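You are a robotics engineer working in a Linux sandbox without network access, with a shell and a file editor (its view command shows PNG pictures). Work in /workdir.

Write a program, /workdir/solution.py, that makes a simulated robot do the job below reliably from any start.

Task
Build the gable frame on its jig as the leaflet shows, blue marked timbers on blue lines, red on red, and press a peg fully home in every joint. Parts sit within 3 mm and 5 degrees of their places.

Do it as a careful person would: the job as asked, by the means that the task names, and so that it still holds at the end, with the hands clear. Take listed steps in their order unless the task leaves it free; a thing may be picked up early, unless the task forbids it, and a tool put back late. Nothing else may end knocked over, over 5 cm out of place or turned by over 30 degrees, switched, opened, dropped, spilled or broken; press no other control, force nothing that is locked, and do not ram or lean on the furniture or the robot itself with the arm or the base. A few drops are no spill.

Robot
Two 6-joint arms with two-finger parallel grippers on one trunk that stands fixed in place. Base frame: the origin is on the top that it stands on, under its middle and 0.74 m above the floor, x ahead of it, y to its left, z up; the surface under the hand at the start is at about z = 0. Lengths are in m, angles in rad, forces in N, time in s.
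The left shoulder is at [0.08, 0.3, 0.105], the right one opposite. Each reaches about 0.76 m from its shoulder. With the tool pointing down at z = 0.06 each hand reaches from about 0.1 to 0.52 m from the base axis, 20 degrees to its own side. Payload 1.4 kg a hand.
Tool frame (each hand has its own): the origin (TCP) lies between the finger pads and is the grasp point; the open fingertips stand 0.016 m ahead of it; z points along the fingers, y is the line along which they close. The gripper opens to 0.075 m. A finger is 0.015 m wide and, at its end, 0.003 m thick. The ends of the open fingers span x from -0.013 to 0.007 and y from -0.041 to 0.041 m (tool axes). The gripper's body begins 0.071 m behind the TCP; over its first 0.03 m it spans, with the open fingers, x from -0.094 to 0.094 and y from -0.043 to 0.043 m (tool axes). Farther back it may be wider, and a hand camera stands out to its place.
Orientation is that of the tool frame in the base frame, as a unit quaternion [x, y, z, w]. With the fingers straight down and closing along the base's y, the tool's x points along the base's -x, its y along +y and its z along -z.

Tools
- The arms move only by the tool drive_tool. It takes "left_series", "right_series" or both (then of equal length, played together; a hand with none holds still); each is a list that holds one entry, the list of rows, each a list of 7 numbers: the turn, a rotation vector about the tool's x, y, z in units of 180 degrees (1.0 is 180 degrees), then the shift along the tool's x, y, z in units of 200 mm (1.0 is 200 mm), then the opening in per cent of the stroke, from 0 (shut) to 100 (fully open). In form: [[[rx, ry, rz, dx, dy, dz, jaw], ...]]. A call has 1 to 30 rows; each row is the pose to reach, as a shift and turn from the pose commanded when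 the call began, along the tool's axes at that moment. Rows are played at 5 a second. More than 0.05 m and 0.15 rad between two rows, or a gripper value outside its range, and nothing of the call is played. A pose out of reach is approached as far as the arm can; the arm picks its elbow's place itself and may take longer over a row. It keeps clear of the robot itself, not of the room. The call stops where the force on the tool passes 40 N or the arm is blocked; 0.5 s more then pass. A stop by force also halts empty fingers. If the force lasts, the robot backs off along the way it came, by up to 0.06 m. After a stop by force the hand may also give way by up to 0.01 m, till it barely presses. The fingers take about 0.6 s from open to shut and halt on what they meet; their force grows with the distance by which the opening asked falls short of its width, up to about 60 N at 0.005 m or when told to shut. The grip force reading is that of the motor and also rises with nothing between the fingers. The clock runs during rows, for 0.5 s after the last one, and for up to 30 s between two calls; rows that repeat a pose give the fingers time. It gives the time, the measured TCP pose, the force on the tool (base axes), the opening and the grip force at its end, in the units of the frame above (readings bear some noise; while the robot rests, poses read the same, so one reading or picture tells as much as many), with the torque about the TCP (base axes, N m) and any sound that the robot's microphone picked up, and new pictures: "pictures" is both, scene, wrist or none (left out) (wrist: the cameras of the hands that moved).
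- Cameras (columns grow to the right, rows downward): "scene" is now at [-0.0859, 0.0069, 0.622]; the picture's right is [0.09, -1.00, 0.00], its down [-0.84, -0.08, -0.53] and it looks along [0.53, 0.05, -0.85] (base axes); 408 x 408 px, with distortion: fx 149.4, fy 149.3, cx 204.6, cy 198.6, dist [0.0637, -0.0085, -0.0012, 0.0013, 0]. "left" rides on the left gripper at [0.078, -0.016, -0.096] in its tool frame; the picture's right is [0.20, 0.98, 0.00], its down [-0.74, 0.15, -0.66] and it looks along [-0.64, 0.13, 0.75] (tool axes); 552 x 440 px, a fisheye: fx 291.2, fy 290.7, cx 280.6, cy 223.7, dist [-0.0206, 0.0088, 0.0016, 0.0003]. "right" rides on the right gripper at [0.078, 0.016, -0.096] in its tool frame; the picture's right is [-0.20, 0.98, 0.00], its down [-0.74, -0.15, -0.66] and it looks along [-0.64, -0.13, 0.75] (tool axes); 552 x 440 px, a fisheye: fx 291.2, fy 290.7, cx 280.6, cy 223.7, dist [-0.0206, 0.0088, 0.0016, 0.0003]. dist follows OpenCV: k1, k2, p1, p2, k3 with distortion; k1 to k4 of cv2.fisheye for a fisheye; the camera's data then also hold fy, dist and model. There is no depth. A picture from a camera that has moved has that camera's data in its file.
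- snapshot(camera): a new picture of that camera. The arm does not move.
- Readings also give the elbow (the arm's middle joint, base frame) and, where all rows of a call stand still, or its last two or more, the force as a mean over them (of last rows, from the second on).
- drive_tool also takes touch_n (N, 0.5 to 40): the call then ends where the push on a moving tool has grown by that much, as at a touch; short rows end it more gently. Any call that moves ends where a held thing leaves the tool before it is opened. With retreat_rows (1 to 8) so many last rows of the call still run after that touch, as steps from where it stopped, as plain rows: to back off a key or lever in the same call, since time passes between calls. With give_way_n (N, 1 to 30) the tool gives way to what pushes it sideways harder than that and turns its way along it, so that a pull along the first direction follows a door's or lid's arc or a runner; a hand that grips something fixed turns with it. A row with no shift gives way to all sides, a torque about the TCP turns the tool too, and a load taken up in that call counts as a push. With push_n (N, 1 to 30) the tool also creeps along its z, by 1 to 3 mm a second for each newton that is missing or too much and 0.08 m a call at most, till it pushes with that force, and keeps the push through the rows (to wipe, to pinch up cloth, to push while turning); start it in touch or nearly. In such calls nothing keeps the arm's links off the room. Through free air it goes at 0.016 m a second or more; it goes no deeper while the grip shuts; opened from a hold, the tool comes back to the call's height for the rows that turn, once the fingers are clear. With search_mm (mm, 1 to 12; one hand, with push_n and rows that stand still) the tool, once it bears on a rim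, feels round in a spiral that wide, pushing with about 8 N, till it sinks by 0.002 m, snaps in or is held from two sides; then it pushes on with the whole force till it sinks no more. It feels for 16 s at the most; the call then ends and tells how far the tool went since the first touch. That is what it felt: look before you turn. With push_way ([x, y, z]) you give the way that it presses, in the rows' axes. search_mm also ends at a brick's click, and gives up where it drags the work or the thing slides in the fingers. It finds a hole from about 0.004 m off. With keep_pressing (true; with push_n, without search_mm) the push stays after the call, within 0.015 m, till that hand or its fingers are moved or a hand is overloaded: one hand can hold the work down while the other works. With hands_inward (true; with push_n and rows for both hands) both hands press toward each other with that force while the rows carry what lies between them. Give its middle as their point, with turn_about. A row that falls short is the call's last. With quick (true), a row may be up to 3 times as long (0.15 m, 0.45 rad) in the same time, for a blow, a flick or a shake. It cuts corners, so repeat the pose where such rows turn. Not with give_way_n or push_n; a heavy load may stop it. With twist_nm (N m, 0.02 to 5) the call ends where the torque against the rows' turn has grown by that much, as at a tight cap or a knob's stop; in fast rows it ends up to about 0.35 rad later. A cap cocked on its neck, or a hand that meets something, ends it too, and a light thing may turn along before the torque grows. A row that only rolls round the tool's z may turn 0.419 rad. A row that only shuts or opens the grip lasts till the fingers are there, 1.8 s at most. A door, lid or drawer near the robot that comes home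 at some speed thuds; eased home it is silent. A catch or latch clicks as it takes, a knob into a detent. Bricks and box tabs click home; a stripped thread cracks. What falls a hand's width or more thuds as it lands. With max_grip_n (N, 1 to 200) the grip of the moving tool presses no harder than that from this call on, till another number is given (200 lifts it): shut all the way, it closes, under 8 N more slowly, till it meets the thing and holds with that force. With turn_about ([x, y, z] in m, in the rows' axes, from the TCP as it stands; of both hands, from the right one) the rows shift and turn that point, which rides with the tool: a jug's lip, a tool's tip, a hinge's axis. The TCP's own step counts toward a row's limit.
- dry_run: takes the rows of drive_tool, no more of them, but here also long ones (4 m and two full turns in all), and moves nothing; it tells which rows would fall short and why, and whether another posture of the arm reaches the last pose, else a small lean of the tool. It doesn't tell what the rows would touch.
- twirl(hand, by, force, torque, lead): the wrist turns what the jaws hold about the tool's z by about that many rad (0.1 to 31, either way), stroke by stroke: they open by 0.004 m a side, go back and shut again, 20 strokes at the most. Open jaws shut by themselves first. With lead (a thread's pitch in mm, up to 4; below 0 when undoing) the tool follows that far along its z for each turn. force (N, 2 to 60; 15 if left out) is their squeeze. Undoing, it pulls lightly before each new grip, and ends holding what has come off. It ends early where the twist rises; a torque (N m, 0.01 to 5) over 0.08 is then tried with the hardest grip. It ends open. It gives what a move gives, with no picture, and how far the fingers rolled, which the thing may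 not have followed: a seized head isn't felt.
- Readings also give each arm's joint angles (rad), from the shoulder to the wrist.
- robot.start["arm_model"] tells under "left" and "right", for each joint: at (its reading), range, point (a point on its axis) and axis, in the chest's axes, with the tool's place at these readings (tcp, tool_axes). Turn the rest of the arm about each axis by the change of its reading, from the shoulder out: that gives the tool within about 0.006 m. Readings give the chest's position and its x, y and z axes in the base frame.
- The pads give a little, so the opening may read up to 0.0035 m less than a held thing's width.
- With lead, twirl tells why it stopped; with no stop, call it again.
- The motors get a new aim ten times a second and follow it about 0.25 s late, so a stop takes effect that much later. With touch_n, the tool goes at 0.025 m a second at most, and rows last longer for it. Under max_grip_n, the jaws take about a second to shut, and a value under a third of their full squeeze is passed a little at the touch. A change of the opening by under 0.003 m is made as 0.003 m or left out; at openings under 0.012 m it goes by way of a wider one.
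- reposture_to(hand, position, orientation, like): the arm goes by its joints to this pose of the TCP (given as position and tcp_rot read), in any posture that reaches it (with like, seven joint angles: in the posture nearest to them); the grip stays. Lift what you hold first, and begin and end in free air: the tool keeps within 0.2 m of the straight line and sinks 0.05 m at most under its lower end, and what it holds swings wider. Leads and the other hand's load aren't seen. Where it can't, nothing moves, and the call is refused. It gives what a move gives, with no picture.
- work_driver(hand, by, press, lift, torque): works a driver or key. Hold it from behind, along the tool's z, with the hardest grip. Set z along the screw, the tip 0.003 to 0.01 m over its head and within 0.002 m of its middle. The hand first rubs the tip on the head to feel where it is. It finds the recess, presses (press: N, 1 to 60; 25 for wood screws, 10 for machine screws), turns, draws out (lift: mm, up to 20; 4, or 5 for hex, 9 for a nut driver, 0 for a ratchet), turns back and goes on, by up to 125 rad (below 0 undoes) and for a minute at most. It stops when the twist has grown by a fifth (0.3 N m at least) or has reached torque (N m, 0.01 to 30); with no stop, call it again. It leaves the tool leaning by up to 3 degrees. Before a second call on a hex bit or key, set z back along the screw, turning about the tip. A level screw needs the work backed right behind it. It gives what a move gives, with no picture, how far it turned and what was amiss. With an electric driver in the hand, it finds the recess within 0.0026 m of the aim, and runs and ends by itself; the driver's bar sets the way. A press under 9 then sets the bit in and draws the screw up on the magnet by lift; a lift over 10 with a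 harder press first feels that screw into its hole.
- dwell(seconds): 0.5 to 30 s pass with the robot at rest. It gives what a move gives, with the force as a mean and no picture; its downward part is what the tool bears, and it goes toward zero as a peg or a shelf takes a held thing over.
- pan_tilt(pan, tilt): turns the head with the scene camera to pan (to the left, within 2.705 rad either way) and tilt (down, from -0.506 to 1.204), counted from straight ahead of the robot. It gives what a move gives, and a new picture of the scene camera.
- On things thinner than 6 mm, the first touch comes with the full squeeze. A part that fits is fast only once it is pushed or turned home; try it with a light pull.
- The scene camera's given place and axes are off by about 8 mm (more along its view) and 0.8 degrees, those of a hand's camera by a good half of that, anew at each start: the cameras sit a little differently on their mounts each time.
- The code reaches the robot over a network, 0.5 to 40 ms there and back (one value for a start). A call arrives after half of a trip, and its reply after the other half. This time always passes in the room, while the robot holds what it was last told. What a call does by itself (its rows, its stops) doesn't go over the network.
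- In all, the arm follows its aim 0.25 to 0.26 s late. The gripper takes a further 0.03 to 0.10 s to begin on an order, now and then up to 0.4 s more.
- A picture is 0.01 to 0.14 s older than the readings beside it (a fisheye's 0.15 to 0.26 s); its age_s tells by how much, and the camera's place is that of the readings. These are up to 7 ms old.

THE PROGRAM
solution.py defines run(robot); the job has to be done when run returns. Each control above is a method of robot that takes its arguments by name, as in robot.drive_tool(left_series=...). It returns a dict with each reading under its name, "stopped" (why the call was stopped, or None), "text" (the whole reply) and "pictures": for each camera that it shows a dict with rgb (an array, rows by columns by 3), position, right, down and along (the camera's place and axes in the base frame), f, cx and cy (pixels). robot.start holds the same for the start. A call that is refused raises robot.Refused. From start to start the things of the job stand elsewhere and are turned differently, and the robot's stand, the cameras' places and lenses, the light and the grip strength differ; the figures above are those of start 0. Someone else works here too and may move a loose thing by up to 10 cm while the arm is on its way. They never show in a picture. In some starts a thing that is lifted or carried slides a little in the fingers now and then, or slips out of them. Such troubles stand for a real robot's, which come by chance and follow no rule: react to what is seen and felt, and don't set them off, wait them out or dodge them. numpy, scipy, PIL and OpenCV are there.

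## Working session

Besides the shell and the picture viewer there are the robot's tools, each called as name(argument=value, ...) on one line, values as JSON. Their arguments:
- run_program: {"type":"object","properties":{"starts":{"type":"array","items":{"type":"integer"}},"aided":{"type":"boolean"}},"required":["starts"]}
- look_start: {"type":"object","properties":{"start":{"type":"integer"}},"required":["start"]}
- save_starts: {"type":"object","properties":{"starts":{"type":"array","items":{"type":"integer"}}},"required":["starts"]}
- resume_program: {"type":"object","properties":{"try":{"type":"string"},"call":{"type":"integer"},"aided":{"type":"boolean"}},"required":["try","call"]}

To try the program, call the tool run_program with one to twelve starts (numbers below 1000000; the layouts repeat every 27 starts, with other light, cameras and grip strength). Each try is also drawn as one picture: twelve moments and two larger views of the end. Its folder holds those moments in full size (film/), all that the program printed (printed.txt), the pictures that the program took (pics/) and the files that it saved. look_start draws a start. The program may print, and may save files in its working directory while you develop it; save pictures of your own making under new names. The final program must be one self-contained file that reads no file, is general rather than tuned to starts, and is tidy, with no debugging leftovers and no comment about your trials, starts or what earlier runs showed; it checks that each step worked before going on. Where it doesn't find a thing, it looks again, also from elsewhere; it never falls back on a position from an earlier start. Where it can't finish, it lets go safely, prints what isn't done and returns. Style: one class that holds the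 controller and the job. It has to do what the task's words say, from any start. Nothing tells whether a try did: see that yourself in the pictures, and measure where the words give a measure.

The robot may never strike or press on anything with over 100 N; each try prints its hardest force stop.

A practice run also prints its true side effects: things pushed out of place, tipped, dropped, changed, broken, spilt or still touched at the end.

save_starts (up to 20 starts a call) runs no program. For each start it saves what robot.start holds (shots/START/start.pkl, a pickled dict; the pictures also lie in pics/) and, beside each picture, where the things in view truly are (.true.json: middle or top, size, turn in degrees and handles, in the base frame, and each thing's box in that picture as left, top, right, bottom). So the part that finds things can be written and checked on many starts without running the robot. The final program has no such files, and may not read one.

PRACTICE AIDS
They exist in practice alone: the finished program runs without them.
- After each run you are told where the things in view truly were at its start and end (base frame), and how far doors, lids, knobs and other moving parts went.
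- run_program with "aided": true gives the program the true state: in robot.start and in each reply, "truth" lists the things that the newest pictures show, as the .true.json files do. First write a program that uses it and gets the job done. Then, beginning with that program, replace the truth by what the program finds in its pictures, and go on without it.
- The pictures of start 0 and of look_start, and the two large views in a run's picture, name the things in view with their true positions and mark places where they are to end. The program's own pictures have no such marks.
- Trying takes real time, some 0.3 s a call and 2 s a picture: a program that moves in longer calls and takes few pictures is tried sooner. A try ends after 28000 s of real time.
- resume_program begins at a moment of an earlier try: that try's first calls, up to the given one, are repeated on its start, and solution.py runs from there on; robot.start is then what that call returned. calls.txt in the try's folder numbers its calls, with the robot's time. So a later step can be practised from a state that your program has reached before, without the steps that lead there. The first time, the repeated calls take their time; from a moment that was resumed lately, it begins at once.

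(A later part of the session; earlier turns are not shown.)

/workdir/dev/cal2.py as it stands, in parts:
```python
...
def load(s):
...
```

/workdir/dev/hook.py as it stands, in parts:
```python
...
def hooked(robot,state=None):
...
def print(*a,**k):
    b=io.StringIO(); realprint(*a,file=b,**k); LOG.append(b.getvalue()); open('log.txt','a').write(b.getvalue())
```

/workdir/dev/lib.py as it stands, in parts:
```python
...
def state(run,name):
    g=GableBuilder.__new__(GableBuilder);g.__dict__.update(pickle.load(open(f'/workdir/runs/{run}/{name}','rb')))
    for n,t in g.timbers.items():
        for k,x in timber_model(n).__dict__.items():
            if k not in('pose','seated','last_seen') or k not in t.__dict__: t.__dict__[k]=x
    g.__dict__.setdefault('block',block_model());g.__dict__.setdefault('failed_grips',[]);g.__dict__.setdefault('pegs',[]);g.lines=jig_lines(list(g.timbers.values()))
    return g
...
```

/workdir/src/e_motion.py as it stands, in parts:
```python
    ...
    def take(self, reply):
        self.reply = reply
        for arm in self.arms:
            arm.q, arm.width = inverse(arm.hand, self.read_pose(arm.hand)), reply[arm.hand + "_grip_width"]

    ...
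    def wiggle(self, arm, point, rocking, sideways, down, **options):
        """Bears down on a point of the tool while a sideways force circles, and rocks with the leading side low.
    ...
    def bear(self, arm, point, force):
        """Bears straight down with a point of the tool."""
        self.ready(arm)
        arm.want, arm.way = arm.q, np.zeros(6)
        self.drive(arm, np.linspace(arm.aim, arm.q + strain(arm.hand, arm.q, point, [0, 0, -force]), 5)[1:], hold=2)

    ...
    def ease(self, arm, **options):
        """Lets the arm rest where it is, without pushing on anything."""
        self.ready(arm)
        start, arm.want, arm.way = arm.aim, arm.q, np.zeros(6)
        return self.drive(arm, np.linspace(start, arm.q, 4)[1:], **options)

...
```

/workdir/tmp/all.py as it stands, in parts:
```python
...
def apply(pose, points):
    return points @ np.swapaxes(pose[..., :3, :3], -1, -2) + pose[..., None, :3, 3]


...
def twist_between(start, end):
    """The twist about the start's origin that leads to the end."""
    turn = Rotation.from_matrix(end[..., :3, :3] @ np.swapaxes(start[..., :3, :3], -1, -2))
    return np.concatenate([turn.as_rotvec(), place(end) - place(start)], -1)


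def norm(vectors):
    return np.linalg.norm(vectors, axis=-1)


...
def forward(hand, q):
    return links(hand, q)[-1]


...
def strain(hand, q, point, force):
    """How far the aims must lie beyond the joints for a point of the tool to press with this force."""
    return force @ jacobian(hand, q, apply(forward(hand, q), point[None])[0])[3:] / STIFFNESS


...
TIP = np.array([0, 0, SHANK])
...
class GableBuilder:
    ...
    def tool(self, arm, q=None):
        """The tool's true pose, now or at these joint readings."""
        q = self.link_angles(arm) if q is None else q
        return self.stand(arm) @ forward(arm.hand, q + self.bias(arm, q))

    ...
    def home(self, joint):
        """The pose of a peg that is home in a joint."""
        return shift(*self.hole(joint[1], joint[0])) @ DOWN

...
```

```bash
cd /workdir; cat src/f_survey.py; cat dev/x9.py dev/x3.py dev/hook.py dev/lib.py dev/build.sh
```

```text
    # ---- finding things

    def table_spots(self, arm):
        """A grid over the arm's side of the table."""
        spots = grid(np.arange(0.0, 0.72, 0.02), np.arange(-0.52, 0.68, 0.02), [0.01]).T
        across = (spots[:, 1] - self.jig[1, 3] - 0.15 * (arm is self.left)) * SIDE[arm.hand]
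        return spots[(across > 0) & (self.room(spots[:, None]) > 0.005) & (norm(spots - arm_base(arm.hand)) < 0.68)]

    def survey(self, arm, spots, most=12):
        """Yields views of these spots on the table, from as few places as will do, and new ones each time."""
        self.park(self.other(arm))
        arm.opening = STROKE
        azimuth, radius, roll = grid(np.arange(-2.0, 2.01, 0.25), np.arange(0.18, 0.6, 0.06), (0, -0.8, 0.8, -1.6, 1.6))
        places = arm_base(arm.hand) + np.c_[radius * np.cos(azimuth), radius * np.sin(azimuth), 0 * radius + 0.025]
        places[:, :2] += self.rng.uniform(-0.03, 0.03, 2)
        tools = upright(arm.hand, places[:, None], np.arange(0, 0.8, 0.15), roll[:, None])
        able = self.reachable(arm, tools, self.hull(arm), 0.08)
        able &= ((places[:, 1] * SIDE[arm.hand] > -0.1) & (np.abs(places[:, 1]) < 0.62) & (places[:, 0] > 0.03))[:, None]
        tools = tools[np.arange(len(tools)), able.argmax(1)][able.any(1)]
        blind = SimpleNamespace(picture=arm.lens, pose=self.mount(arm))
        blind.free = cv2.erode(self.free_pixels(blind, np.eye(4), STROKE), np.ones((15, 15), np.uint8))
        eyes = place(tools @ blind.pose)[:, None]
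        covers = visible(blind, apply(inv(tools), spots)) & (steepness(eyes, spots) > 0.72)
        for _ in range(most):
            gain = covers.sum(1)
            if gain.max() <= 0.004 * len(spots):
                return
            best = (gain / (1 + 0.08 * norm(self.joints(arm, tools) - arm.want))).argmax()
            yield self.travel(arm, tools[best], look=True)
            covers = covers & ~covers[best]

    def ground(self, points):
        """Height of the jig or the table under these points."""
        return BOARD_TOP * (outside(BOARD, (points[..., :2] - self.jig[:2, 3]) @ self.jig[:2, :2]) < 0)

    def detect(self, thing, views):
        """Updates the pose of a timber or the block from these views; tells whether they show it."""
        for view in views:
            view.keys = view.keys or find_keys(view)
        poses = [] if thing.pose is None else [thing.pose[None]]
        for ground in (0, BOARD_TOP):
            guesses = guess_poses(views, thing, ground)
            poses.append(guesses[self.ground(place(guesses)) == ground])
        poses, fits = np.concatenate(poses), []
        taken = self.relief([other for other in (*self.timbers.values(), self.block) if other is not thing])
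        poses = poses[(height(taken, apply(poses, thing.holes * (1, 1, 0))) > poses[:, 2, 3:] - 2 * MM).mean(1) < 0.5]
        scores = np.array([outline_score(view, thing, poses) for view in views])
        for i in np.argsort(-np.sort(scores, 0)[-2:].sum(0))[:10]:
            for j in np.argsort(-scores[:, i])[:2]:
                if scores[j, i] > 0:
                    fit = fit_thing(views[j], thing, poses[i], spread([0.004, 0.004, 0.03], [4 * MM, 4 * MM, MM]), radii=(5, 3, 2.5))
                    if fit.share > 0.78 and fit.count > 0.25 * len(thing.edges) and well_marked(views[j], thing, fit.pose):
                        fits.append(fit)
        if fits:
            thing.pose = max(fits, key=lambda fit: fit.evidence).pose
        return bool(fits)

    @staticmethod
    def best_views(views, spot, most):
        """The views that show a spot most steeply."""
        patch = spot + 3 * rim(0, 4)[:, :3]
        merits = [visible(view, patch).mean() * steepness(place(view.pose), spot) for view in views]
        return [views[i] for i in np.argsort(merits)[::-1][:most] if merits[i] > 0.5]

    def detect_pegs(self, views, near=None):
        """The loose pegs that these views show, the clearest first; all of them, or those near a spot."""
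        found, relief = [], self.relief([*self.timbers.values(), self.block])
        for hole in () if self.block.pose is None else apply(self.block.pose, self.block.holes):
            poses = shift(*(hole + np.outer(np.arange(0, 10, 2), [0, 0, MM])).T) @ DOWN
            scores = [peg_score(view, poses, PEG_OUTLINE[:, 2] <= 0) for view in self.best_views(views, hole, 3)]
            if scores and np.mean(scores, 0).max() > 0.5:
                found.append((1.0, poses[np.mean(scores, 0).argmax()]))
        spots = np.vstack([peg_spots(view) for view in views])
        spots = spots[(self.room(spots[:, None]) > -0.012) & (spots[:, 0] > -0.04) & (np.abs(spots[:, 1] - 0.07) < 0.62)]
        spots = spots if near is None else spots[norm(spots - near) < 0.08]
        for spot in spots[~np.triu(norm(spots[:, None] - spots) < 8 * MM, 1).any(0)]:
            chosen = self.best_views(views, spot, 4)
            if chosen:
                found.append(search_peg(chosen, spot, relief, self.rng))
        pegs = []
        for score, pose in sorted(found, key=lambda item: -item[0]):
            if score > 0.55 and not any(overlap(pose, peg.pose) for peg in pegs + self.seated_pegs()):
                pegs.append(new_peg(pose, score))
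        return pegs

    def seated_pegs(self):
        return [peg for peg in self.pegs if peg.seated]

    def take_stock(self):
        """Looks over both sides of the table for the timbers, the block and the pegs."""
        sides = [list(self.survey(arm, self.table_spots(arm))) for arm in (self.right, self.left)]
        for thing in sorted((*self.timbers.values(), self.block), key=lambda thing: -np.ptp(thing.outline[:, 0])):
            if not thing.seated:
                self.detect(thing, sides[0] + sides[1])
        self.pegs = self.seated_pegs()
        self.add_pegs(self.detect_pegs(sides[0]) + self.detect_pegs(sides[1]))

    def add_pegs(self, pegs):
        """Notes the clearest of these pegs that are new, as long as any are missing."""
        for new in sorted(pegs, key=lambda peg: -peg.score):
            if len(self.pegs) < len(JOINTS) and not any(overlap(new.pose, peg.pose) for peg in self.pegs):
                self.pegs.append(new)

    def find(self, timber):
        """Looks for a timber round the place where it was last seen, and then everywhere."""
        last = place(self.jig) if timber.last_seen is None else timber.last_seen
        arms = sorted(self.arms, key=lambda arm: norm(arm_base(arm.hand) - last))
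        nearby = last * (1, 1, 0) + grid(np.arange(-0.16, 0.17, 0.02), np.arange(-0.16, 0.17, 0.02), [0.01]).T
        for arm, spots, most in [(arms[0], nearby, 5)] + [(arm, self.table_spots(arm), 12) for arm in arms]:
            views = []
            for view in self.survey(arm, spots, most):
                views.append(view)
                if self.detect(timber, views):
                    return
        raise Trouble(f"the {timber.name} is not to be seen")

    def lose(self, thing, near):
        """Notes that a thing is no longer where it was thought to be."""
        thing.pose, thing.last_seen = None, near
        self.pegs = [peg for peg in self.pegs if peg is not thing]

    @staticmethod
    def shows(view, thing, pose):
        """Whether a good part of a flat thing at this pose would be in plain view."""
        points = apply(pose, thing.edges[:, :3])
        return (visible(view, points) & (steepness(place(view.pose), points) > 0.6)).mean() > 0.4

    def review(self, view):
        """Brings the loose things near the fingers up to date, since someone may have moved them."""
        spot = place(self.view_tool(view)) * (1, 1, 0)
        loose = [thing for thing in (*self.timbers.values(), self.block) if not thing.seated]
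        for thing in loose:
            if thing.pose is not None and self.shows(view, thing, thing.pose):
                fit = fit_thing(view, thing, thing.pose, spread([0.004, 0.004, 0.03], [3 * MM, 3 * MM, MM]))
                if fit.share < 0.5:
                    self.lose(thing, place(thing.pose))
        for thing in loose:
            if thing.pose is None and thing.last_seen is not None and norm(thing.last_seen - spot) < 0.25:
                self.detect(thing, [view])

    # ---- seeing the frame

    def frame_edges(self, view):
        """The edges that each seated timber shows beside the others."""
        seated = [timber for timber in self.timbers.values() if timber.seated]
        parts = {}
        for timber in seated:
            edges = exposed(view, timber, timber.pose)
            tops = apply(timber.pose, timber.holes[timber.holes[:, 2] == 0])
            beside = [outside(other.outline, apply(inv(other.pose), edges[:, :3])) > 2 * MM
                      for other in seated if other is not timber]
            parts[timber.name] = edges[np.all(beside, 0) | (norm(edges[:, None, :3] - tops) < 5 * MM).any(1)]
        return parts

    def localise(self, view):
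        """Corrects a view's pose by the jig's lines and the seated timbers, then their poses by the view."""
        covers = [solid for peg in self.seated_pegs() for solid in solids(peg, peg.pose)[:1]]
        if view.arm.held is not None:
            covers += solids(view.arm.held, self.view_tool(view) @ view.arm.grip)
        free, lines, parts = hide(view, view.free, covers, 5), moved(self.jig, self.lines), self.frame_edges(view)
        bare = hide(view, free, [solids(t, t.pose)[0] for t in self.timbers.values() if t.pose is not None], 2)
        edges = np.vstack([lines[sample(bare, project(view, lines[:, :3])) > 0], *parts.values()])
        fit = fit_edges(view, edges, free, place(view.pose), 2 * view.cov + spread([0.002] * 3, [0.5 * MM] * 3))
        if fit.count < 25 or fit.share < 0.5:
            raise Trouble("the jig is not where it was")
        view.pose = inv(fit.motion) @ view.pose
        for name, edges in parts.items():
            timber = self.timbers[name]
            edges = edges[steepness(place(view.pose), edges[:, :3]) > 0.6]
            fit = fit_edges(view, edges, free, place(timber.pose), spread([1e-4, 1e-4, 0.006], [0.7 * MM, 0.7 * MM, 1e-5]), (6, 3, 2.5))
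            if fit.count > 15:
                timber.pose = fit.motion @ timber.pose
        return view
def run(robot):
    g=hooked(robot,'015_start{}/t7.pkl'); g.take(robot.start)
    g.pegs=sorted(g.pegs,key=lambda p:-p.score)[:11]
    try:
        for i in range(11):
            g.persist(g.fit_peg,tries=3); dump(g,f'p{i}.pkl')
    except Trouble as e: print('GAVE UP',e)
    realprint(''.join(l[:140].strip()+'\n' for l in LOG if 'TROUBLE' in l or '~' in l or '!' in l or 'GAVE' in l),len(g.seated_pegs()))
def run(robot):
    g=hooked(robot)
    try:
        for arm in g.arms: g.calibrate(arm)
        g.take_stock(); print([t.name for t in g.things() if t.pose is None],[round(float(p.score),2) for p in g.pegs]); dump(g,'survey.pkl')
        for i,t in enumerate(g.timbers.values()):
            g.persist(g.fit_timber,t,tries=4)
            dump(g,f't{i}.pkl')
    except Trouble as e: pass
    realprint(''.join(l[:140].strip()+'\n' for l in LOG if 'TROUBLE' in l or '~' in l), [l for l in LOG if 'seated' in l][-1:])


# ======== DEV HOOK ========
import pickle, time, os, traceback
np.set_printoptions(precision=3,suppress=True,linewidth=200)
class Tap:
    def __init__(s,r): s.r=r; s.start=r.start; s.Refused=r.Refused; s.n=0; s.calls=[]
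    def __getattr__(s,k):
        f=getattr(s.r,k)
        def call(**a):
            res=f(**a); s.n+=1
            if res.get('stopped') or 'out of reach' in res['text'] or 'short' in res['text']: print('   !',s.n,k,res.get('stopped'),[l[:200] for l in res['text'].split('\n') if 'reach' in l or 'short' in l])
            for l in res['text'].split('\n'):
                if 'sound' in l.lower() or 'microphone' in l.lower(): print('   ~',s.n,l[:150])
            return res
        return call
def dump(g,name):
    st={k:v for k,v in g.__dict__.items() if k not in('robot','reply')}
    pickle.dump(st,open(name,'wb'))
def hooked(robot,state=None):
    os.makedirs('v',exist_ok=True); cv2.setNumThreads(0)
    if state:
        s=int(os.getcwd().split('start')[1].split('_')[0]); state=state.format(s)
        g=GableBuilder(SimpleNamespace(start=pickle.load(open(f'/workdir/shots/{s}/start.pkl','rb'))))
        st=pickle.load(open('/workdir/runs/'+state,'rb'))
        for new,old in zip(g.arms,st['arms']):
            for k,x in new.__dict__.items(): old.__dict__.setdefault(k,x)
        fresh=g.timbers
        for n,t in st['timbers'].items():
            for k,x in fresh[n].__dict__.items():
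                if k not in('pose','seated','last_seen') or k not in t.__dict__: t.__dict__[k]=x
        for p in st['pegs']: p.__dict__.setdefault('joint',None)
        st.pop('lines'); g.__dict__.update(st); g.robot=Tap(robot); g.reply=robot.start
    else: g=GableBuilder(Tap(robot))
    mk=g.make_view
    def make_view(arm,picture):
        v=mk(arm,picture); g.last_view=None
        d=dict(hand=arm.hand,pose=v.pose.copy(),cov=v.cov,q=arm.q,aim=arm.aim,width=arm.width,n=g.robot.n,who=[f.name for f in traceback.extract_stack()[-7:-1]],
               picture={k:x for k,x in picture.items() if k!='rgb'},png=cv2.imencode('.png',picture['rgb'])[1],held=getattr(arm.held,'name',None),grip=arm.grip,truth=g.reply.get('truth'))
        pickle.dump(d,open(f'v/{g.robot.n:04d}.pkl','wb')); return v
    g.__class__.make_view0=g.__class__.make_view
    object.__setattr__(g,'make_view',make_view)
    return g
_dump=dump
def dump(g,name):
    st={k:v for k,v in g.__dict__.items() if k not in('robot','reply','make_view')}
    pickle.dump(st,open(name,'wb')); print('saved',name,'at call',g.robot.n,'clock',g.reply['clock'],'cpu',round(time.process_time()))
import builtins, io
LOG=[]; realprint=builtins.print
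def print(*a,**k):
    b=io.StringIO(); realprint(*a,file=b,**k); LOG.append(b.getvalue()); open('log.txt','a').write(b.getvalue())
import pickle, sys, json, glob, os, time
open('/workdir/tmp/all.py','w').write(''.join(open(f).read() for f in sorted(glob.glob('/workdir/src/*.py'))));exec(compile(open('/workdir/tmp/all.py').read(),'/workdir/tmp/all.py','exec'))
np.set_printoptions(precision=3,suppress=True,linewidth=170)
def oldpics(run,tag=None):
    L=pickle.load(open(f'/workdir/runs/{run}/log.pkl','rb'));out=[];last=None
    for t,res,c in L:
        if 'clock' in res: last=res
        if res.get('pictures') and (tag is None or t==tag):
            for cam,p in res['pictures'].items(): p['cam']=cam;p['res']=last;p['cmd']=c;p['tag']=t;out.append(p)
    return out
def tile(ims,cols,out='/workdir/tmp/a.png',sc=1):
    h=max(m.shape[0] for m in ims);w=max(m.shape[1] for m in ims)
    W=np.zeros((h*((len(ims)+cols-1)//cols),w*cols,3),np.uint8)
    for i,m in enumerate(ims): W[(i//cols)*h:(i//cols)*h+m.shape[0],(i%cols)*w:(i%cols)*w+m.shape[1]]=m if m.ndim==3 else m[...,None]
    if sc!=1: W=cv2.resize(W,None,fx=sc,fy=sc,interpolation=cv2.INTER_CUBIC if sc>1 else cv2.INTER_AREA)
    cv2.imwrite(out,W[...,::-1])
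def bright(m,g=1.4): return np.clip(m.astype(float)*g,0,255).astype(np.uint8)
def overlay(view,sets,sc=2,g=1.3):
    im=cv2.resize(bright(view.picture['rgb'],g),None,fx=sc,fy=sc,interpolation=cv2.INTER_CUBIC)
    for P,col in sets:
        for u in project(view,P[:,:3]):
            if abs(u).max()<2000: cv2.circle(im,tuple(np.round(((u+.5)*sc-.5)*16).astype(int).tolist()),14,col,-1,cv2.LINE_AA,4)
    return im
def truth(s):
    seen={}
    for c in ['scene','left','right']:
        for t in json.load(open(f'/workdir/shots/{s}/pics/000_{c}.true.json'))['things']:
            seen[(t['name'],tuple(t['centre']))]=t
    return list(seen.values())
def readpose(res,h):
    T=shift(*res[h+'_position']);T[:3,:3]=Rotation.from_quat(res[h+'_tcp_rot']).as_matrix();return T
def offline(run):
    s=int(run.split('start')[1]); st=pickle.load(open(f'/workdir/shots/{s}/start.pkl','rb'))
    return GableBuilder(SimpleNamespace(start=st))
def oldview(g,p):
    h=p['cam'];arm=g.left if h=='left' else g.right
    arm.q=inverse(h,readpose(p['res'],h));T=shift(*p['cmd'][h][0]);T[:3,:3]=p['cmd'][h][1];arm.aim=inverse(h,T);arm.width=p['res'][h+'_grip_width']
    return g.make_view(arm,p)
def tname(n): return n.replace(' marked','')
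def state(run,name):
    g=GableBuilder.__new__(GableBuilder);g.__dict__.update(pickle.load(open(f'/workdir/runs/{run}/{name}','rb')))
    for n,t in g.timbers.items():
        for k,x in timber_model(n).__dict__.items():
            if k not in('pose','seated','last_seen') or k not in t.__dict__: t.__dict__[k]=x
    g.__dict__.setdefault('block',block_model());g.__dict__.setdefault('failed_grips',[]);g.__dict__.setdefault('pegs',[]);g.lines=jig_lines(list(g.timbers.values()))
    return g
def views(run,g,who=None,lo=0,hi=9999):
    out=[]
    for f in sorted(glob.glob(f'/workdir/runs/{run}/v/*.pkl')):
        if not lo<=int(f[-8:-4])<=hi: continue
        d=pickle.load(open(f,'rb'))
        if who and who not in d['who']: continue
        d['picture']['rgb']=cv2.imdecode(d.pop('png'),1);v=SimpleNamespace(**d);v.keys=None;v.arm=g.left if v.hand=='left' else g.right
        v.free=g.free_pixels(v,g.view_tool(v),v.width);v.oak=oak_map(v.picture['rgb'],np.percentile(v.arm.board_tints,60,0)) if getattr(v.arm,'board_tints',None) else None;out.append(v)
    return out
#!/bin/bash
# build.sh [experiment file]: without an argument, the clean solution
cd /workdir; if [ -z "$1" ]; then cat src/*.py > solution.py; else cat src/*.py dev/hook.py $1 > solution.py; fi
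python3 -c "import ast;ast.parse(open('solution.py').read())" && wc -l solution.py
```

```bash
cd /workdir; dev/build.sh dev/x9.py; cat src/c_vision.py
```

```text
1861 solution.py


# ------------------------------------------------------------------------------------ vision

def camera_pose(picture):
    pose = shift(*picture["position"])
    pose[:3, :3] = Rotation.from_matrix(np.transpose([picture[k] for k in ("right", "down", "along")])).as_matrix()
    return pose


def project(view, points):
    """Pixels of points of the base frame."""
    lens, k = view.picture, view.picture["dist"]
    x, y, z = np.moveaxis((points - place(view.pose)) @ view.pose[:3, :3], -1, 0)
    if lens["model"] == "fisheye":
        radius = np.hypot(x, y) + 1e-12
        angle = np.minimum(np.arctan2(radius, z), 1.7)
        scale = angle * np.polyval([*k[::-1], 1], angle**2) / radius
    else:
        z = np.maximum(z, MM)
        scale = np.polyval([k[1], k[0], 1], np.minimum((x * x + y * y) / (z * z), 4)) / z
    return np.stack([lens["cx"] + lens["f"] * x * scale, lens["cy"] + lens["fy"] * y * scale], -1)


def unproject(view, pixels, z):
    """Where the rays of a hand camera's pixels meet the level z."""
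    lens = view.picture
    flat = (np.asarray(pixels, float) - (lens["cx"], lens["cy"])) / (lens["f"], lens["fy"])
    angle = bent = norm(flat)[..., None]
    for _ in range(4):
        angle = bent / np.polyval([*lens["dist"][::-1], 1], angle**2)
    rays = np.concatenate([np.sin(angle) * unit(flat), np.cos(angle)], -1) @ view.pose[:3, :3].T
    return place(view.pose) + rays * (z - view.pose[2, 3]) / np.minimum(rays[..., 2:], -1e-3)


def sample(image, pixels):
    """Values of an image at any array of pixels; zero outside of it."""
    count = pixels.size // 2
    flat = np.resize(pixels.astype(np.float32), (count // 1024 + 1, 1024, 2))
    values = cv2.remap(image, flat, None, cv2.INTER_LINEAR).reshape(-1, *image.shape[2:])
    return values[:count].reshape(pixels.shape[:-1] + image.shape[2:])


def blur(image, sigma):
    return cv2.GaussianBlur(image, (0, 0), sigma)


def channels(rgb):
    """One value for each kind of edge: red, white and blue lines, and pale wood."""
    red, green, blue = np.moveaxis(rgb, -1, 0)
    return np.stack([red, green, blue, (red + green) / 2])


def tints(rgb):
    """Red over green and green over blue, as logarithms."""
    return -np.diff(np.log(rgb + 4), axis=-1)


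def oak_map(rgb, board_tint):
    """How much each pixel looks like a peg, from 0 to 1: redder than table and timbers, yellower than the jig."""
    redder, yellower = np.moveaxis(tints(blur(rgb.astype(np.float32), 0.8)) - np.float32(board_tint), -1, 0)
    return np.clip(np.minimum((redder - 0.38 * yellower + 0.115) / 0.13, (yellower - 0.3 * redder) / 0.1), 0, 1)


def colours(view, pixels):
    return sample(view.picture["rgb"].astype(np.float32), pixels)


def visible(view, points):
    return sample(view.free, project(view, points)) > 0


def steepness(eye, points):
    """Sine of the angle at which the eye looks down on the points; zero where an arm's foot hides them."""
    rays = points - eye
    sines = -unit(rays)[..., 2]
    for foot in (arm_base(hand)[:2] for hand in SIDE):
        share = np.clip(((foot - eye[..., :2]) * unit(rays[..., :2])).sum(-1) / norm(rays[..., :2]), 0, 1)
        sines = sines * (norm(eye[..., :2] + share[..., None] * rays[..., :2] - foot) > 0.05)
    return sines


def line_maps(rgb):
    """How much each pixel looks like a thin red, white or blue line."""
    logs = blur(np.log(rgb.astype(np.float32) + 8), 0.8)
    red, green, blue = np.moveaxis(cv2.morphologyEx(logs, cv2.MORPH_TOPHAT, np.ones((9, 9), np.uint8)), -1, 0)
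    return np.clip(np.dstack([2 * (red - 0.7 * blue - 0.08), (np.minimum(red, green) - 0.15) * (blue > 0.6 * red),
                              1.5 * (blue - red - 0.08)]), 0, 1)


def hide(view, free, prisms, margin=3):
    """A copy of the mask of free pixels, without what these prisms cover."""
    free = free.copy()
    for prism in prisms:
        top, bottom = np.split(np.round(project(view, prism)).astype(np.int32), 2)
        sides = np.stack([top, np.roll(top, -1, 0), np.roll(bottom, -1, 0), bottom], 1)
        for polygon in (top, bottom, *sides):
            cv2.fillPoly(free, [polygon], 0)
        cv2.polylines(free, [top, bottom, *sides], True, 0, 2 * margin)
    return free


def find_edges(view, edges, radius):
    """Looks across each edge point for its edge: gives pixels, normals and contrasts."""
    pixels = project(view, edges[:, :3])
    along = unit(project(view, edges[:, :3] + MM * edges[:, 3:6]) - pixels)
    normal = np.c_[along[:, 1], -along[:, 0]]
    offsets = np.arange(-radius - 4, radius + 4.1, 0.5)
    grid = (pixels[:, None, None] + normal[:, None, None] * offsets[:, None, None]
            + along[:, None, None] * np.array([[-1.5], [0], [1.5]]))
    taps = np.arange(-8, 9) / 2
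    ridge = (1 - (taps / 1.6)**2) * np.exp(-(taps / 1.6)**2 / 2)
    response = np.zeros((len(edges), len(offsets) - 16), np.float32)
    for channel in np.unique(edges[:, 6]).astype(int):
        rows = edges[:, 6] == channel
        kernel = ridge - ridge.mean() if channel < WOOD else taps * np.exp(-taps**2 / 1.5)
        values = channels(colours(view, grid[rows]).mean(2))
        if channel == OAK:  # in the gripper's shadow, a peg is merely dark
            profiles = [sample(view.oak, grid[rows]).mean(2) / 2, -np.log(values[WOOD] + 8) / 3]
        else:
            profiles = [values[channel] / (values[channel].max(1, keepdims=True) + 10)]
            if channel == WOOD:  # before white paper, wood is the darker one
                profiles.append(-np.maximum(values[BLUE] - 100, 0) / 400)
        response[rows] = np.max([cv2.filter2D(profile, -1, kernel[None] / kernel[kernel > 0].sum())
                                 for profile in profiles], 0)[:, 8:-8]
    offsets = offsets[9:-9]
    before, middle, after = response[:, :-2], response[:, 1:-1], response[:, 2:]
    peaks = middle * (middle >= before) * (middle >= after)
    best = np.arange(len(edges)), (peaks * np.exp(-(offsets / radius)**2)).argmax(1)
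    fine = (before[best] - after[best]) / np.minimum(before[best] - 2 * middle[best] + after[best], -1e-6) / 4
    return pixels + normal * (offsets[best[1]] + np.clip(fine, -0.5, 0.5))[:, None], normal, peaks[best]


def fit_edges(view, edges, free, pivot, cov, radii=(8, 4, 2.5, 2.5)):
    """Moves a set of edge points onto their edges in the picture, within a prior covariance.

    Gives the motion, its covariance, and the number and the share of the visible points that fit."""
    twist, prior = np.zeros(6), inv(cov)
    fit = SimpleNamespace(motion=np.eye(4), cov=cov, count=0, share=0.0)
    for radius in radii:
        pixels = project(view, apply(fit.motion, edges[:, :3]))
        seen = edges[sample(free, pixels) > 0]
        if len(seen) < 6:
            return SimpleNamespace(motion=np.eye(4), cov=cov, count=0, share=0.0)
        found, normal, contrast = find_edges(view, moved(fit.motion, seen), radius)
        for _ in range(4):
            points = apply(fit.motion, seen[:, :3])
            nudged = project(view, points + np.vstack([np.zeros(3), 1e-5 * np.eye(3)])[:, None])
            miss, *rest = ((found - nudged) * normal).sum(-1)
            slope = (miss - rest).T / 1e-5
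            rows = np.c_[np.cross(points - pivot - twist[3:], slope), slope]
            weight = np.clip(contrast / 0.08 - 0.5, 0, 1) / (1 + (miss / (radius / 5))**2)
            fit.cov = inv(rows.T @ (rows * weight[:, None]) + prior)
            twist = twist + fit.cov @ (rows.T @ (weight * miss) - prior @ twist)
            fit.motion = motion(twist, pivot)
        fit.count = int(((contrast > 0.06) & (np.abs(miss) < 1.0)).sum())
        fit.share = fit.count / len(seen)
    return fit


def search_lines(view, lines, cov, rng):
    """Coarse search for the motion about the camera that puts the jig's lines onto the picture's."""
    maps, pivot, lines = line_maps(view.picture["rgb"]) * view.free[..., None], place(view.pose), lines[::2]
    root = np.linalg.cholesky(cov)
    twists, scale = 1.2 * rng.normal(size=(5000, 6)) @ root.T, 0.4
    for sigma in (5, 4, 4, 3, 3, 2, 2, 1.5):
        values = sample(blur(maps, sigma), project(view, apply(motion(twists, pivot), lines[:, :3])))
        score = np.sqrt(values[:, np.arange(len(lines)), lines[:, 6].astype(int)]).sum(1)
        best = twists[np.argsort(-score)[:40]]
        twists = np.vstack([best, np.repeat(best, 25, 0) + scale * rng.normal(size=(1000, 6)) @ root.T])
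        scale *= 0.7
    return motion(twists[0], pivot)


def top_view(view, image, bounds, z, step):
    """The image as seen from above on the level z; rows run along x and columns along y."""
    (x0, x1), (y0, y1) = bounds
    xs, ys = np.meshgrid(np.arange(x0, x1, step), np.arange(y0, y1, step), indexing="ij")
    points = np.dstack([xs, ys, np.full_like(xs, z)])
    return sample(image, project(view, points)), points


def spot_jig(picture):
    """Rough place and heading of the jig: in the scene picture it is darker than all four sides round it."""
    step = 4 * MM
    view = SimpleNamespace(picture=picture, pose=camera_pose(picture))
    shade, points = top_view(view, np.log(picture["rgb"][..., 1].astype(np.float32) + 8),
                             ((0.0, 0.9), (-0.5, 0.6)), BOARD_TOP, step)
    shade = np.clip(shade, *np.percentile(shade[20:150, 50:-50], (15, 55)))
    offsets = np.moveaxis(np.mgrid[-80:81, -80:81], 0, -1) * step
    found = []
    for angle in np.radians(np.arange(-20, 21, 2)):
        local = offsets @ spin(Z, angle)[:2, :2]
        beyond = np.dstack([BOARD.min(0) - local, local - BOARD.max(0)])
        depth, side = beyond.max(-1), beyond.argmax(-1)
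        score = 0.0
        for nearest in (side == i for i in range(4)):
            inner, outer = nearest & (depth < 0) & (depth > -24 * MM), nearest & (depth > 0) & (depth < 16 * MM)
            score = score + np.sqrt(np.maximum(cv2.filter2D(shade, -1, outer / outer.sum() - inner / inner.sum()), 0))
        cell = np.unravel_index(score.argmax(), score.shape)
        found.append((score[cell], *points[cell][:2], angle))
    return np.array(max(found)[1:])


def summits(score, least, most, apart=9):
    """Cells of the highest local maxima of a map."""
    cells = np.argwhere((score > least) & (score >= cv2.dilate(score, np.ones((apart, apart), np.uint8))))
    return tuple(cells[np.argsort(-score[tuple(cells.T)])[:most]].T)


def below(view, image, z):
    """The image from above on the level z, at a millimetre a cell, the cells' places, and which of them it shows."""
    reach = 1.7 * (view.pose[2, 3] - z) * np.array([-1, 1])
    values, points = top_view(view, image.astype(np.float32), place(view.pose)[:2, None] + reach, z, MM)
    return values, points, visible(view, points)


def find_keys(view):
    """Pixels of what looks like a hole in wood (under WHITE), a red mark or a blue mark."""
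    rgb, points, shown = below(view, view.picture["rgb"], HEIGHT)
    shade = blur(np.log(channels(rgb)[WOOD] + 8), 1)
    ring = np.sort([np.roll(shade, np.round(1.5 * spot / MM).astype(int), (0, 1)) for spot in rim(0, 12)[:, :2]], 0)
    red, green, blue = np.moveaxis(blur(rgb, 5) + 8, -1, 0)
    scores = {WHITE: blur(ring[1] - blur(shade, 1.5), 1) * (green > 1.1 * blue),
              RED: (red - green) / (red + green) - 0.2, BLUE: (blue - red) / (blue + red) + 0.05}
    shown = cv2.erode(np.uint8(shown), np.ones((9, 9), np.uint8))
    return {kind: project(view, points[summits(score * shown, 0.15, 25)]) for kind, score in scores.items()}


def key_places(views, kind, z):
    """The holes or marks of all views on the level z, each of them once."""
    points = np.vstack([unproject(view, view.keys[kind], z) for view in views])
    near = norm(points[:, None] - points) < 2.5 * MM
    return (near @ points / near.sum(1)[:, None])[~np.triu(near, 1).any(0)]


def exposed(view, thing, pose):
    """The thing's edge points at this pose, except those hidden in notches and those beside a sliver of a side face."""
    points, eye = thing.edges[:, :3], place(inv(pose) @ view.pose)
    passing = points + (eye - points) * (points[:, 2] / (points[:, 2] - eye[2]))[:, None]
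    hidden = (np.min([outside(face, passing) for face in thing.faces], 0) < MM) & (points[:, 2] < 0)
    facing = (np.cross(thing.edges[:, 3:6], [0, 0, 1]) * unit(eye - points)).sum(1)
    side = facing * thing.height / norm(eye - points) * view.picture["f"]
    sliver = (side > 0.7) & (side < 5) & (outside(thing.outline, points) > -0.1 * MM)
    return moved(pose, thing.edges[~hidden & ~sliver])


def fit_thing(view, thing, pose, cov, pivot=None, **options):
    """Fits a thing to the picture; the evidence weighs the edge points that fit against those that do not."""
    edges = silhouette(view, pose) if thing.name == "peg" else exposed(view, thing, pose)
    fit = fit_edges(view, edges, view.free, place(pose) if pivot is None else pivot, cov, **options)
    fit.pose = fit.motion @ pose
    fit.evidence = fit.count * (3 - 2 / max(fit.share, 0.01))
    return fit


def guess_poses(views, thing, ground):
    """Poses of a flat thing that put two of its holes or marks onto two in the pictures."""
    keys = [(key, key_places(views, kind, ground + thing.height + key[2])) for kind, key in thing.keys[::-1][:6]]
    poses = []
    for (a, starts), (b, ends) in itertools.combinations(keys, 2):
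        spans = (ends - starts[:, None])[..., :2]
        i, j = np.nonzero(np.abs(norm(spans) - norm((b - a)[:2])) < 2.5 * MM + 0.02 * norm(b - a))
        turn = np.arctan2(*spans[i, j].T[::-1]) - np.arctan2(*(b - a)[1::-1])
        poses.append(shift(*((starts[i] + ends[j]) / 2).T) @ spin(Z, turn) @ shift(*-(a + b) / 2))
    return np.concatenate(poses)


def outline_score(view, thing, poses):
    """A quick count of the edge points that have the brighter side within, for each of many poses."""
    inward = 2 * MM * np.cross([0, 0, 1], thing.edges[::3, 3:6])
    pixels = project(view, np.stack([apply(poses, thing.edges[::3, :3] + way * inward) for way in (1, -1)]))
    inner, outer = channels(colours(view, pixels))[WOOD] + 8
    return ((np.clip(np.log(inner / outer) / 0.15, -1, 1) - 0.5) * sample(view.free, pixels).all(0)).sum(1)


def well_marked(view, thing, pose):
    """Whether the thing's mark, if it is in view, has its colour."""
    kind, key = thing.keys[-1]
    point = apply(pose, key[None])
    if kind == WHITE or not visible(view, point)[0]:
        return True
    red, green, blue = colours(view, project(view, point))[0]
    return blue > 1.2 * red if kind == BLUE else red > 1.7 * green


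def silhouette(view, poses):
    """The edge points of a peg's outline as the camera sees it, for one pose or many."""
    along, ray = poses[..., :3, 2], unit(place(poses) - place(view.pose))
    across = unit(np.cross(ray, along))
    depth = np.cross(across, along) * np.where((along * ray).sum(-1, keepdims=True) > 0, 1, -1)
    axes = np.stack([across, depth, along], -2)
    points = PEG_OUTLINE[:, :3] @ axes + place(poses)[..., None, :]
    return np.concatenate([points, PEG_OUTLINE[:, 3:] @ axes, np.full_like(points[..., :1], OAK)], -1)


def peg_score(view, poses, part=slice(None)):
    """How clearly the picture shows oak within a peg's outline and none round it, from -1 to 1."""
    edges = silhouette(view, poses)[..., part, :]
    inward = 1.3 * MM * unit(np.cross(place(view.pose) - edges[..., :3], edges[..., 3:6]))
    pixels = project(view, np.stack([edges[..., :3] + inward, edges[..., :3] - inward]))
    inner, outer = sample(view.oak, pixels)
    shown = sample(view.free, pixels).all(0)
    return (np.tanh((inner - outer) / 0.4) * shown).sum(-1) / np.maximum(shown.sum(-1), 0.5 * shown.shape[-1])


def peg_spots(view):
    """Places of patches of oak that are seen steeply enough."""
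    oak, points, shown = below(view, view.oak, 10 * MM)
    return points[summits(blur(oak * shown, 5) * (steepness(place(view.pose), points) > 0.55), 0.25, 20, 19)]


def search_peg(views, spot, relief, rng):
    """The score and the pose of the lying peg near a spot that best fits the views."""
    scale = np.array([6 * MM, 6 * MM, 0.5, 0.3])
    tries = np.r_[spot[:2], 0, 0] + scale * rng.normal(size=(1600, 4))
    tries[:, 2] = rng.uniform(-np.pi, np.pi, len(tries))
    uneven = np.ptp(height(relief, spot + 6 * rim(0)[:, :3])) > 0
    for _ in range(7):
        tries[:, 3] = np.clip(tries[:, 3], -0.8, 0.8) * (np.abs(tries[:, 3]) > 0.2) * uneven
        poses = resting(relief, *tries.T)
        score = np.sort([peg_score(view, poses) for view in views], 0)[-3:].mean(0) - 0.05 * (tries[:, 3] != 0)
        order, scale = np.argsort(-score)[:25], 0.6 * scale
        tries = np.vstack([tries[order], np.repeat(tries[order], 12, 0) + scale * rng.normal(size=(300, 4))])
    return score[order[0]], poses[order[0]]
```

resume_program(try="015_start5", call=238)

```text
start 5: the program ran to its end; ended at 820 s after 71 calls; force stops 0; side effects: frame peg is still touched; picture: runs/026_start5/film.png
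truly, at the start (base frame, m): tie beam middle [0.366, 0.273, 0.01], turned -1.0 degrees; collar beam middle [0.296, 0.436, 0.01], turned -4.0 degrees; blue marked post middle [0.459, 0.533, 0.01], turned -26.0 degrees; blue marked brace middle [0.286, -0.284, 0.01], turned 1.0 degrees; blue marked rafter middle [0.369, -0.23, 0.01], turned -1.0 degrees; red marked post middle [0.465, -0.275, 0.01], turned 0.0 degrees; red marked brace middle [0.575, 0.394, 0.01], turned -13.0 degrees; red marked rafter middle [0.354, 0.33, 0.01], turned -4.0 degrees; oak peg middle [0.636, -0.271, 0.007], turned 82.0 degrees; oak peg middle [0.168, -0.408, 0.007], turned -118.0 degrees; oak peg middle [0.158, -0.304, 0.007], turned 76.0 degrees; oak peg middle [0.169, -0.21, 0.007], turned -67.0 degrees; oak peg middle [0.117, -0.051, 0.007], turned -73.0 degrees; oak peg middle [0.47, -0.444, 0.007], turned 47.0 degrees; oak peg middle [0.441, -0.187, 0.007], turned -168.0 degrees; oak peg middle [0.348, -0.483, 0.007], turned -123.0 degrees
truly, at the end (base frame, m): tie beam middle [0.347, 0.018, 0.022], turned -99.0 degrees; collar beam middle [0.419, 0.008, 0.022], turned -99.0 degrees; blue marked post middle [0.302, 0.129, 0.022], turned -7.0 degrees; blue marked brace middle [0.326, 0.093, 0.022], turned -53.0 degrees; blue marked rafter middle [0.424, 0.095, 0.022], turned -54.0 degrees; red marked post middle [0.269, -0.077, 0.022], turned -8.0 degrees; red marked brace middle [0.303, -0.05, 0.022], turned 36.0 degrees; red marked rafter middle [0.401, -0.105, 0.03], turned 23.0 degrees; oak peg middle [0.636, -0.271, 0.007], turned 82.0 degrees; oak peg middle [0.391, -0.216, 0.006], turned 58.0 degrees; oak peg middle [0.158, -0.304, 0.007], turned 76.0 degrees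; oak peg middle [0.169, -0.21, 0.007], turned -67.0 degrees; oak peg middle [0.117, -0.051, 0.007], turned -73.0 degrees; oak peg middle [0.371, -0.121, 0.08], turned 52.0 degrees; oak peg middle [0.441, -0.187, 0.007], turned -168.0 degrees; oak peg middle [0.313, -0.122, 0.037], turned 24.0 degrees
! 28 drive_tool stopped in row 5 (left hand): the arm was blocked; the commanded pose is now the measured one []
TROUBLE the left arm stopped short (stopped in row 5 (left hand): the arm was blocked; the commanded pose is now the measured one) 28
TROUBLE the jig is not where it was 51
TROUBLE the jig is not where it was 71
GAVE UP the jig is not where it was
 0
```

```bash
cd /workdir; cut -c1-200 runs/026_start5/log.txt; cat tmp/t24.py tmp/t32.py tmp/ed.py
```

```text
peg 0 0.6 right 0.008 True [ 335.022 -492.644    6.5  ] [-1.  0.  0.]
   picked 6 0.94 0.0065
   joint ('tie beam', 'red rafter', (0, -150)) 0.55 2.5 nominal [13.48   0.    40.432]
    meet [-0.05   0.034 -0.103]
   handed 12 0.0118
     14 [ 1.8  2.1 43.4] [-3.8, 5.9, -2.1]
    measured 14 11 0.79 0.46 [ 9.769  0.07  39.069]
     15 [ 1.8 -1.  30.4] [-1.2, 3.1, -0.2]
     16 [-1.5 -0.8 27.2] [-1.1, 3.2, -0.4]
     19 [-3.7  1.  19. ] [-0.5, 1.6, -1.5]
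    tip [1.] [[32.781 18.931  9.931]]
     20 [-4.6  1.4 40.1] [-5.3, 4.9, -2.2]
    measured 20 12 0.86 0.41 [10.068 -0.108 37.464]
     21 [ 1.2  0.5 25.4] [-3.7, 5.5, -0.7]
     22 [ 0.3  0.7 23.3] [-2.9, 4.3, -1.2]
     25 [-0.2 -0.3 14.3] [-1.9, 2.6, 0.0]
    tip [0.] [[116.273  95.43   64.68 ]]
   entered 1 [10.127 -0.122 37.338]
   ! 28 drive_tool stopped in row 5 (left hand): the arm was blocked; the commanded pose is now the measured one []
TROUBLE the left arm stopped short (stopped in row 5 (left hand): the arm was blocked; the commanded pose is now the measured one) 28
saved trouble28.pkl at call 28 clock 701.2 cpu 15
peg 37 0.8 right 0.008 True [ 154.839 -411.943    6.5  ] [-0.989  0.    -0.149]
   picked 43 0.95 0.0065
   joint ('tie beam', 'red rafter', (0, -150)) 0.55 2.5 nominal [13.48   0.    40.432]
    meet [-0.025  0.129  0.109]
   handed 49 0.0118
TROUBLE the jig is not where it was 51
saved trouble51.pkl at call 51 clock 764.8 cpu 24
peg 57 0.9 right 0.008 True [ 457.869 -457.346    6.5  ] [-0.989  0.     0.149]
   picked 63 0.98 0.0065
   joint ('tie beam', 'red rafter', (0, -150)) 0.55 2.5 nominal [13.48   0.    40.432]
    meet [-0.086 -0.085 -0.097]
   handed 69 0.0112
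TROUBLE the jig is not where it was 71
saved trouble71.pkl at call 71 clock 820.4 cpu 32
GAVE UP the jig is not where it was
exec(open('/workdir/dev/lib.py').read())
ims=[]
for spec in sys.argv[1:]:
    run,name,ns=spec.split(':');g=state(run,name+'.pkl')
    for n in map(int,ns.split(',')):
      for v in views(run,g,None,n,n):
        sets=[(apply(t.pose,t.edges[:,:3]),(0,255,0)) for t in g.timbers.values() if t.pose is not None and not t.seated]
        sets+=[(silhouette(v,p.pose),(0,255,255)) for p in g.pegs]
        if v.held in g.timbers: sets.append((apply(g.view_tool(v)@v.grip,g.timbers[v.held].edges[:,:3]),(255,0,255)))
        if v.held=='peg': sets.append((silhouette(v,g.view_tool(v)@v.grip),(255,0,255)))
        im=overlay(v,sets,1);cv2.putText(im,f'{run[9:]}:{v.n}',(5,20),0,.7,(255,255,0),2);ims.append(im)
tile(ims,3)
exec(open('/workdir/dev/lib.py').read())
# zoomed crops round the fingertips: run:state:ns
ims=[]
for spec in sys.argv[1:]:
    run,name,ns=spec.split(':');g=state(run,name+'.pkl')
    for n in map(int,ns.split(',')):
      for v in views(run,g,None,n,n):
        sets=[]
        if v.held=='peg': sets.append((silhouette(v,g.view_tool(v)@v.grip),(255,0,255)))
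        im=overlay(v,sets,4,1.8);c=(project(v,place(g.view_tool(v)@shift(z=.022)))*4).astype(int)
        im=im[c[1]-220:c[1]+220,c[0]-200:c[0]+200].copy()
        cv2.putText(im,f'{run[9:]}:{v.n}',(5,20),0,.7,(255,255,0),2);ims.append(im)
tile(ims,4)
def sub(f,a,b):
    f='/workdir/'+f; s=open(f).read(); assert s.count(a)==1,(f,s.count(a),a); open(f,'w').write(s.replace(a,b))
```

View /workdir/runs/026_start5/film.png

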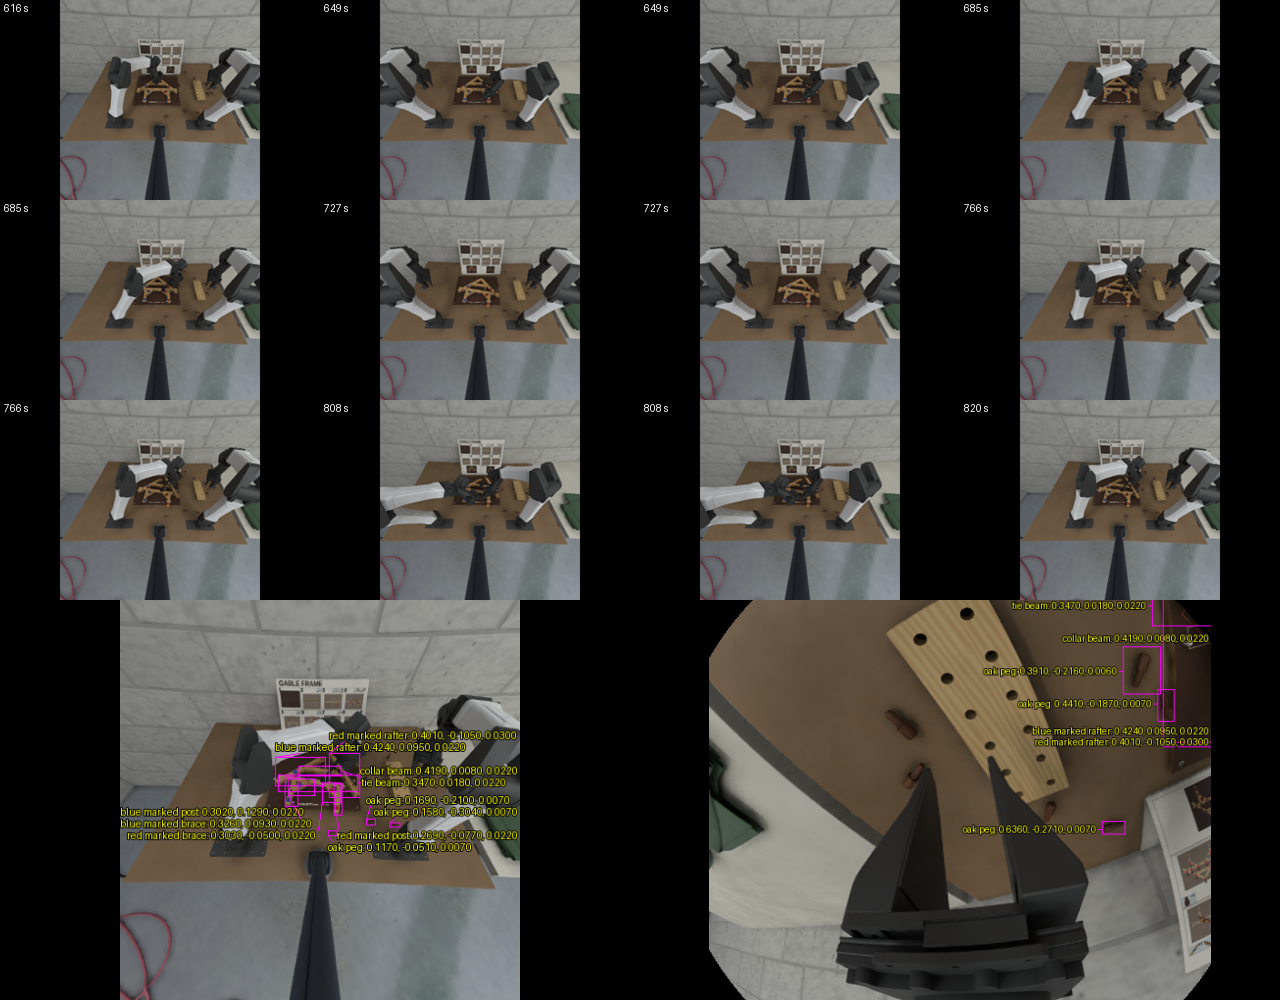

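```bash
cd /workdir; sed -n '258,270p' runs/026_start5/calls.txt | cut -c1-330; ls runs/026_start5 | head -30
```

```text
258 682.3 s drive_tool
259 684.9 s drive_tool
260 686.4 s drive_tool
261 688.3 s drive_tool
262 690.1 s drive_tool
263 691.4 s drive_tool
264 693.4 s drive_tool
265 699.8 s drive_tool
266 701.2 s drive_tool
267 702.0 s reposture_to
268 703.4 s drive_tool
269 705.0 s drive_tool
270 706.3 s drive_tool
calls.txt
film
film.png
log.txt
pics
printed.txt
solution.py
trouble28.pkl
trouble51.pkl
trouble71.pkl
v
```

```bash
cd /workdir; cat > tmp/t40.py <<'E'
exec(open('/workdir/dev/lib.py').read())
g=state('026_start5','trouble28.pkl');a=g.left
print(a.q,a.aim,a.aim-a.q)
print(twist_between(forward('left',a.q),forward('left',a.aim)))
tip=apply(a.grip,TIP[None])[0]
for F in (18,28,32):
    s=strain('left',a.q,tip,[0,0,-F]);print(F,s,twist_between(forward('left',a.q),forward('left',a.q+s)))
print((apply(g.tool(a)@a.grip,TIP[None])[0]-apply(g.home(a.held.joint),TIP[None])[0])*1e3)
E
python3 tmp/t40.py; grep -h "bear" runs/02[345]_*/log.txt | head -20
```

```text
[-0.915  0.819  0.929  1.021 -0.016  0.049] [-0.919  1.032  1.046  1.169 -0.012  0.054] [-0.003  0.213  0.118  0.148  0.004  0.005]
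[ 0.383  0.287 -0.007 -0.055  0.071 -0.122]
18 [ 0.     0.111  0.068  0.091  0.001 -0.   ] [ 0.216  0.164  0.    -0.029  0.038 -0.072]
28 [ 0.     0.173  0.106  0.142  0.002 -0.   ] [ 0.335  0.256  0.001 -0.048  0.063 -0.104]
32 [ 0.     0.198  0.121  0.163  0.002 -0.   ] [ 0.383  0.292  0.001 -0.056  0.074 -0.116]
[ 0.274 -1.369 11.522]
     bear [-0.6, 0.9, 23.4] [0.2555, -0.0756, 0.0476]
     bear [0.7, -1.9, 27.7] [0.2541, -0.0758, 0.0427]
     bear [1.2, -0.4, 30.5] [0.2545, -0.0756, 0.0425]
     bear [0.9, 0.3, 23.6] [0.2622, -0.0791, 0.0502]
     bear [0.9, 0.8, 30.2] [0.2619, -0.079, 0.0489]
     bear [0.5, 0.8, 30.4] [0.2621, -0.0791, 0.0487]
     bear [1.4, -0.3, 23.1] [0.2573, 0.2275, 0.0615]
     bear [-1.4, 0.0, 27.0] [0.2576, 0.2276, 0.06]
     bear [-0.7, -1.1, 29.8] [0.2576, 0.2278, 0.0595]
     bear [0.6, -0.3, 21.7] [0.2572, 0.2271, 0.0585]
     bear [1.5, 0.1, 28.2] [0.2576, 0.2268, 0.0565]
     bear [0.9, -0.6, 29.0] [0.2565, 0.2273, 0.0523]
```

```bash
cd /workdir; grep seated runs/015_start5/log.txt | tail -1; cat > dev/x10.py <<'E'
def run(robot):
    g=hooked(robot,'026_start{}/trouble28.pkl'); g.take(robot.start); arm=g.left
    arm.aim=arm.want=pickle.load(open('/workdir/runs/026_start5/v/0025.pkl','rb'))['aim']; arm.synced=True
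    tip=apply(arm.grip,TIP[None])[0]; home=apply(g.home(arm.held.joint),TIP[None])[0]
    def rep(tag):
        r=robot.snapshot(camera='left'); T=r.get('truth',[]); T=T['things'] if isinstance(T,dict) else T
        P=[t for t in T if 'peg' in t['name'] and norm(np.array(t['centre'][:2])-home[:2])<.03]
        P=[{k:v for k,v in t.items() if k in('centre','size','tilt','axis')} for t in P]
        realprint(tag,g.reply['left_contact_force'],((apply(g.tool(arm,arm.q)@arm.grip,TIP[None])[0]-home)*1e3).round(1),P,(g.tool(arm,arm.q)@arm.grip)[:2,2])
    rep('0')
    try:
        for F in (6,12,18,22,25,28,30): g.bear(arm,tip,F); rep(F)
        g.take(robot.dwell(seconds=5)); rep('dwell')
        g.ease(arm,look=True); rep('ease')
        for k in range(2):
            g.wiggle(arm,tip,np.diag([.05,.05,0]),3.5,4); rep('wig4')
            g.bear(arm,tip,28); rep(28)
            g.wiggle(arm,tip,np.diag([.06,.06,0]),0,24); rep('rock24')
            g.wiggle(arm,tip,np.diag([0,0,0]),8,24); rep('side24')
            g.ease(arm,look=True); rep('ease')
    except Trouble as e: realprint(e)
E
dev/build.sh dev/x10.py
```

```text
  seated {0: 0.9, 1: 0.8, 2: 0.4, 3: 0.5, 4: 1.0, 5: 0.3, 6: 1.4, 7: 0.6, 8: 1.3, 9: 0.7, 10: 1.0}
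1874 solution.py
```

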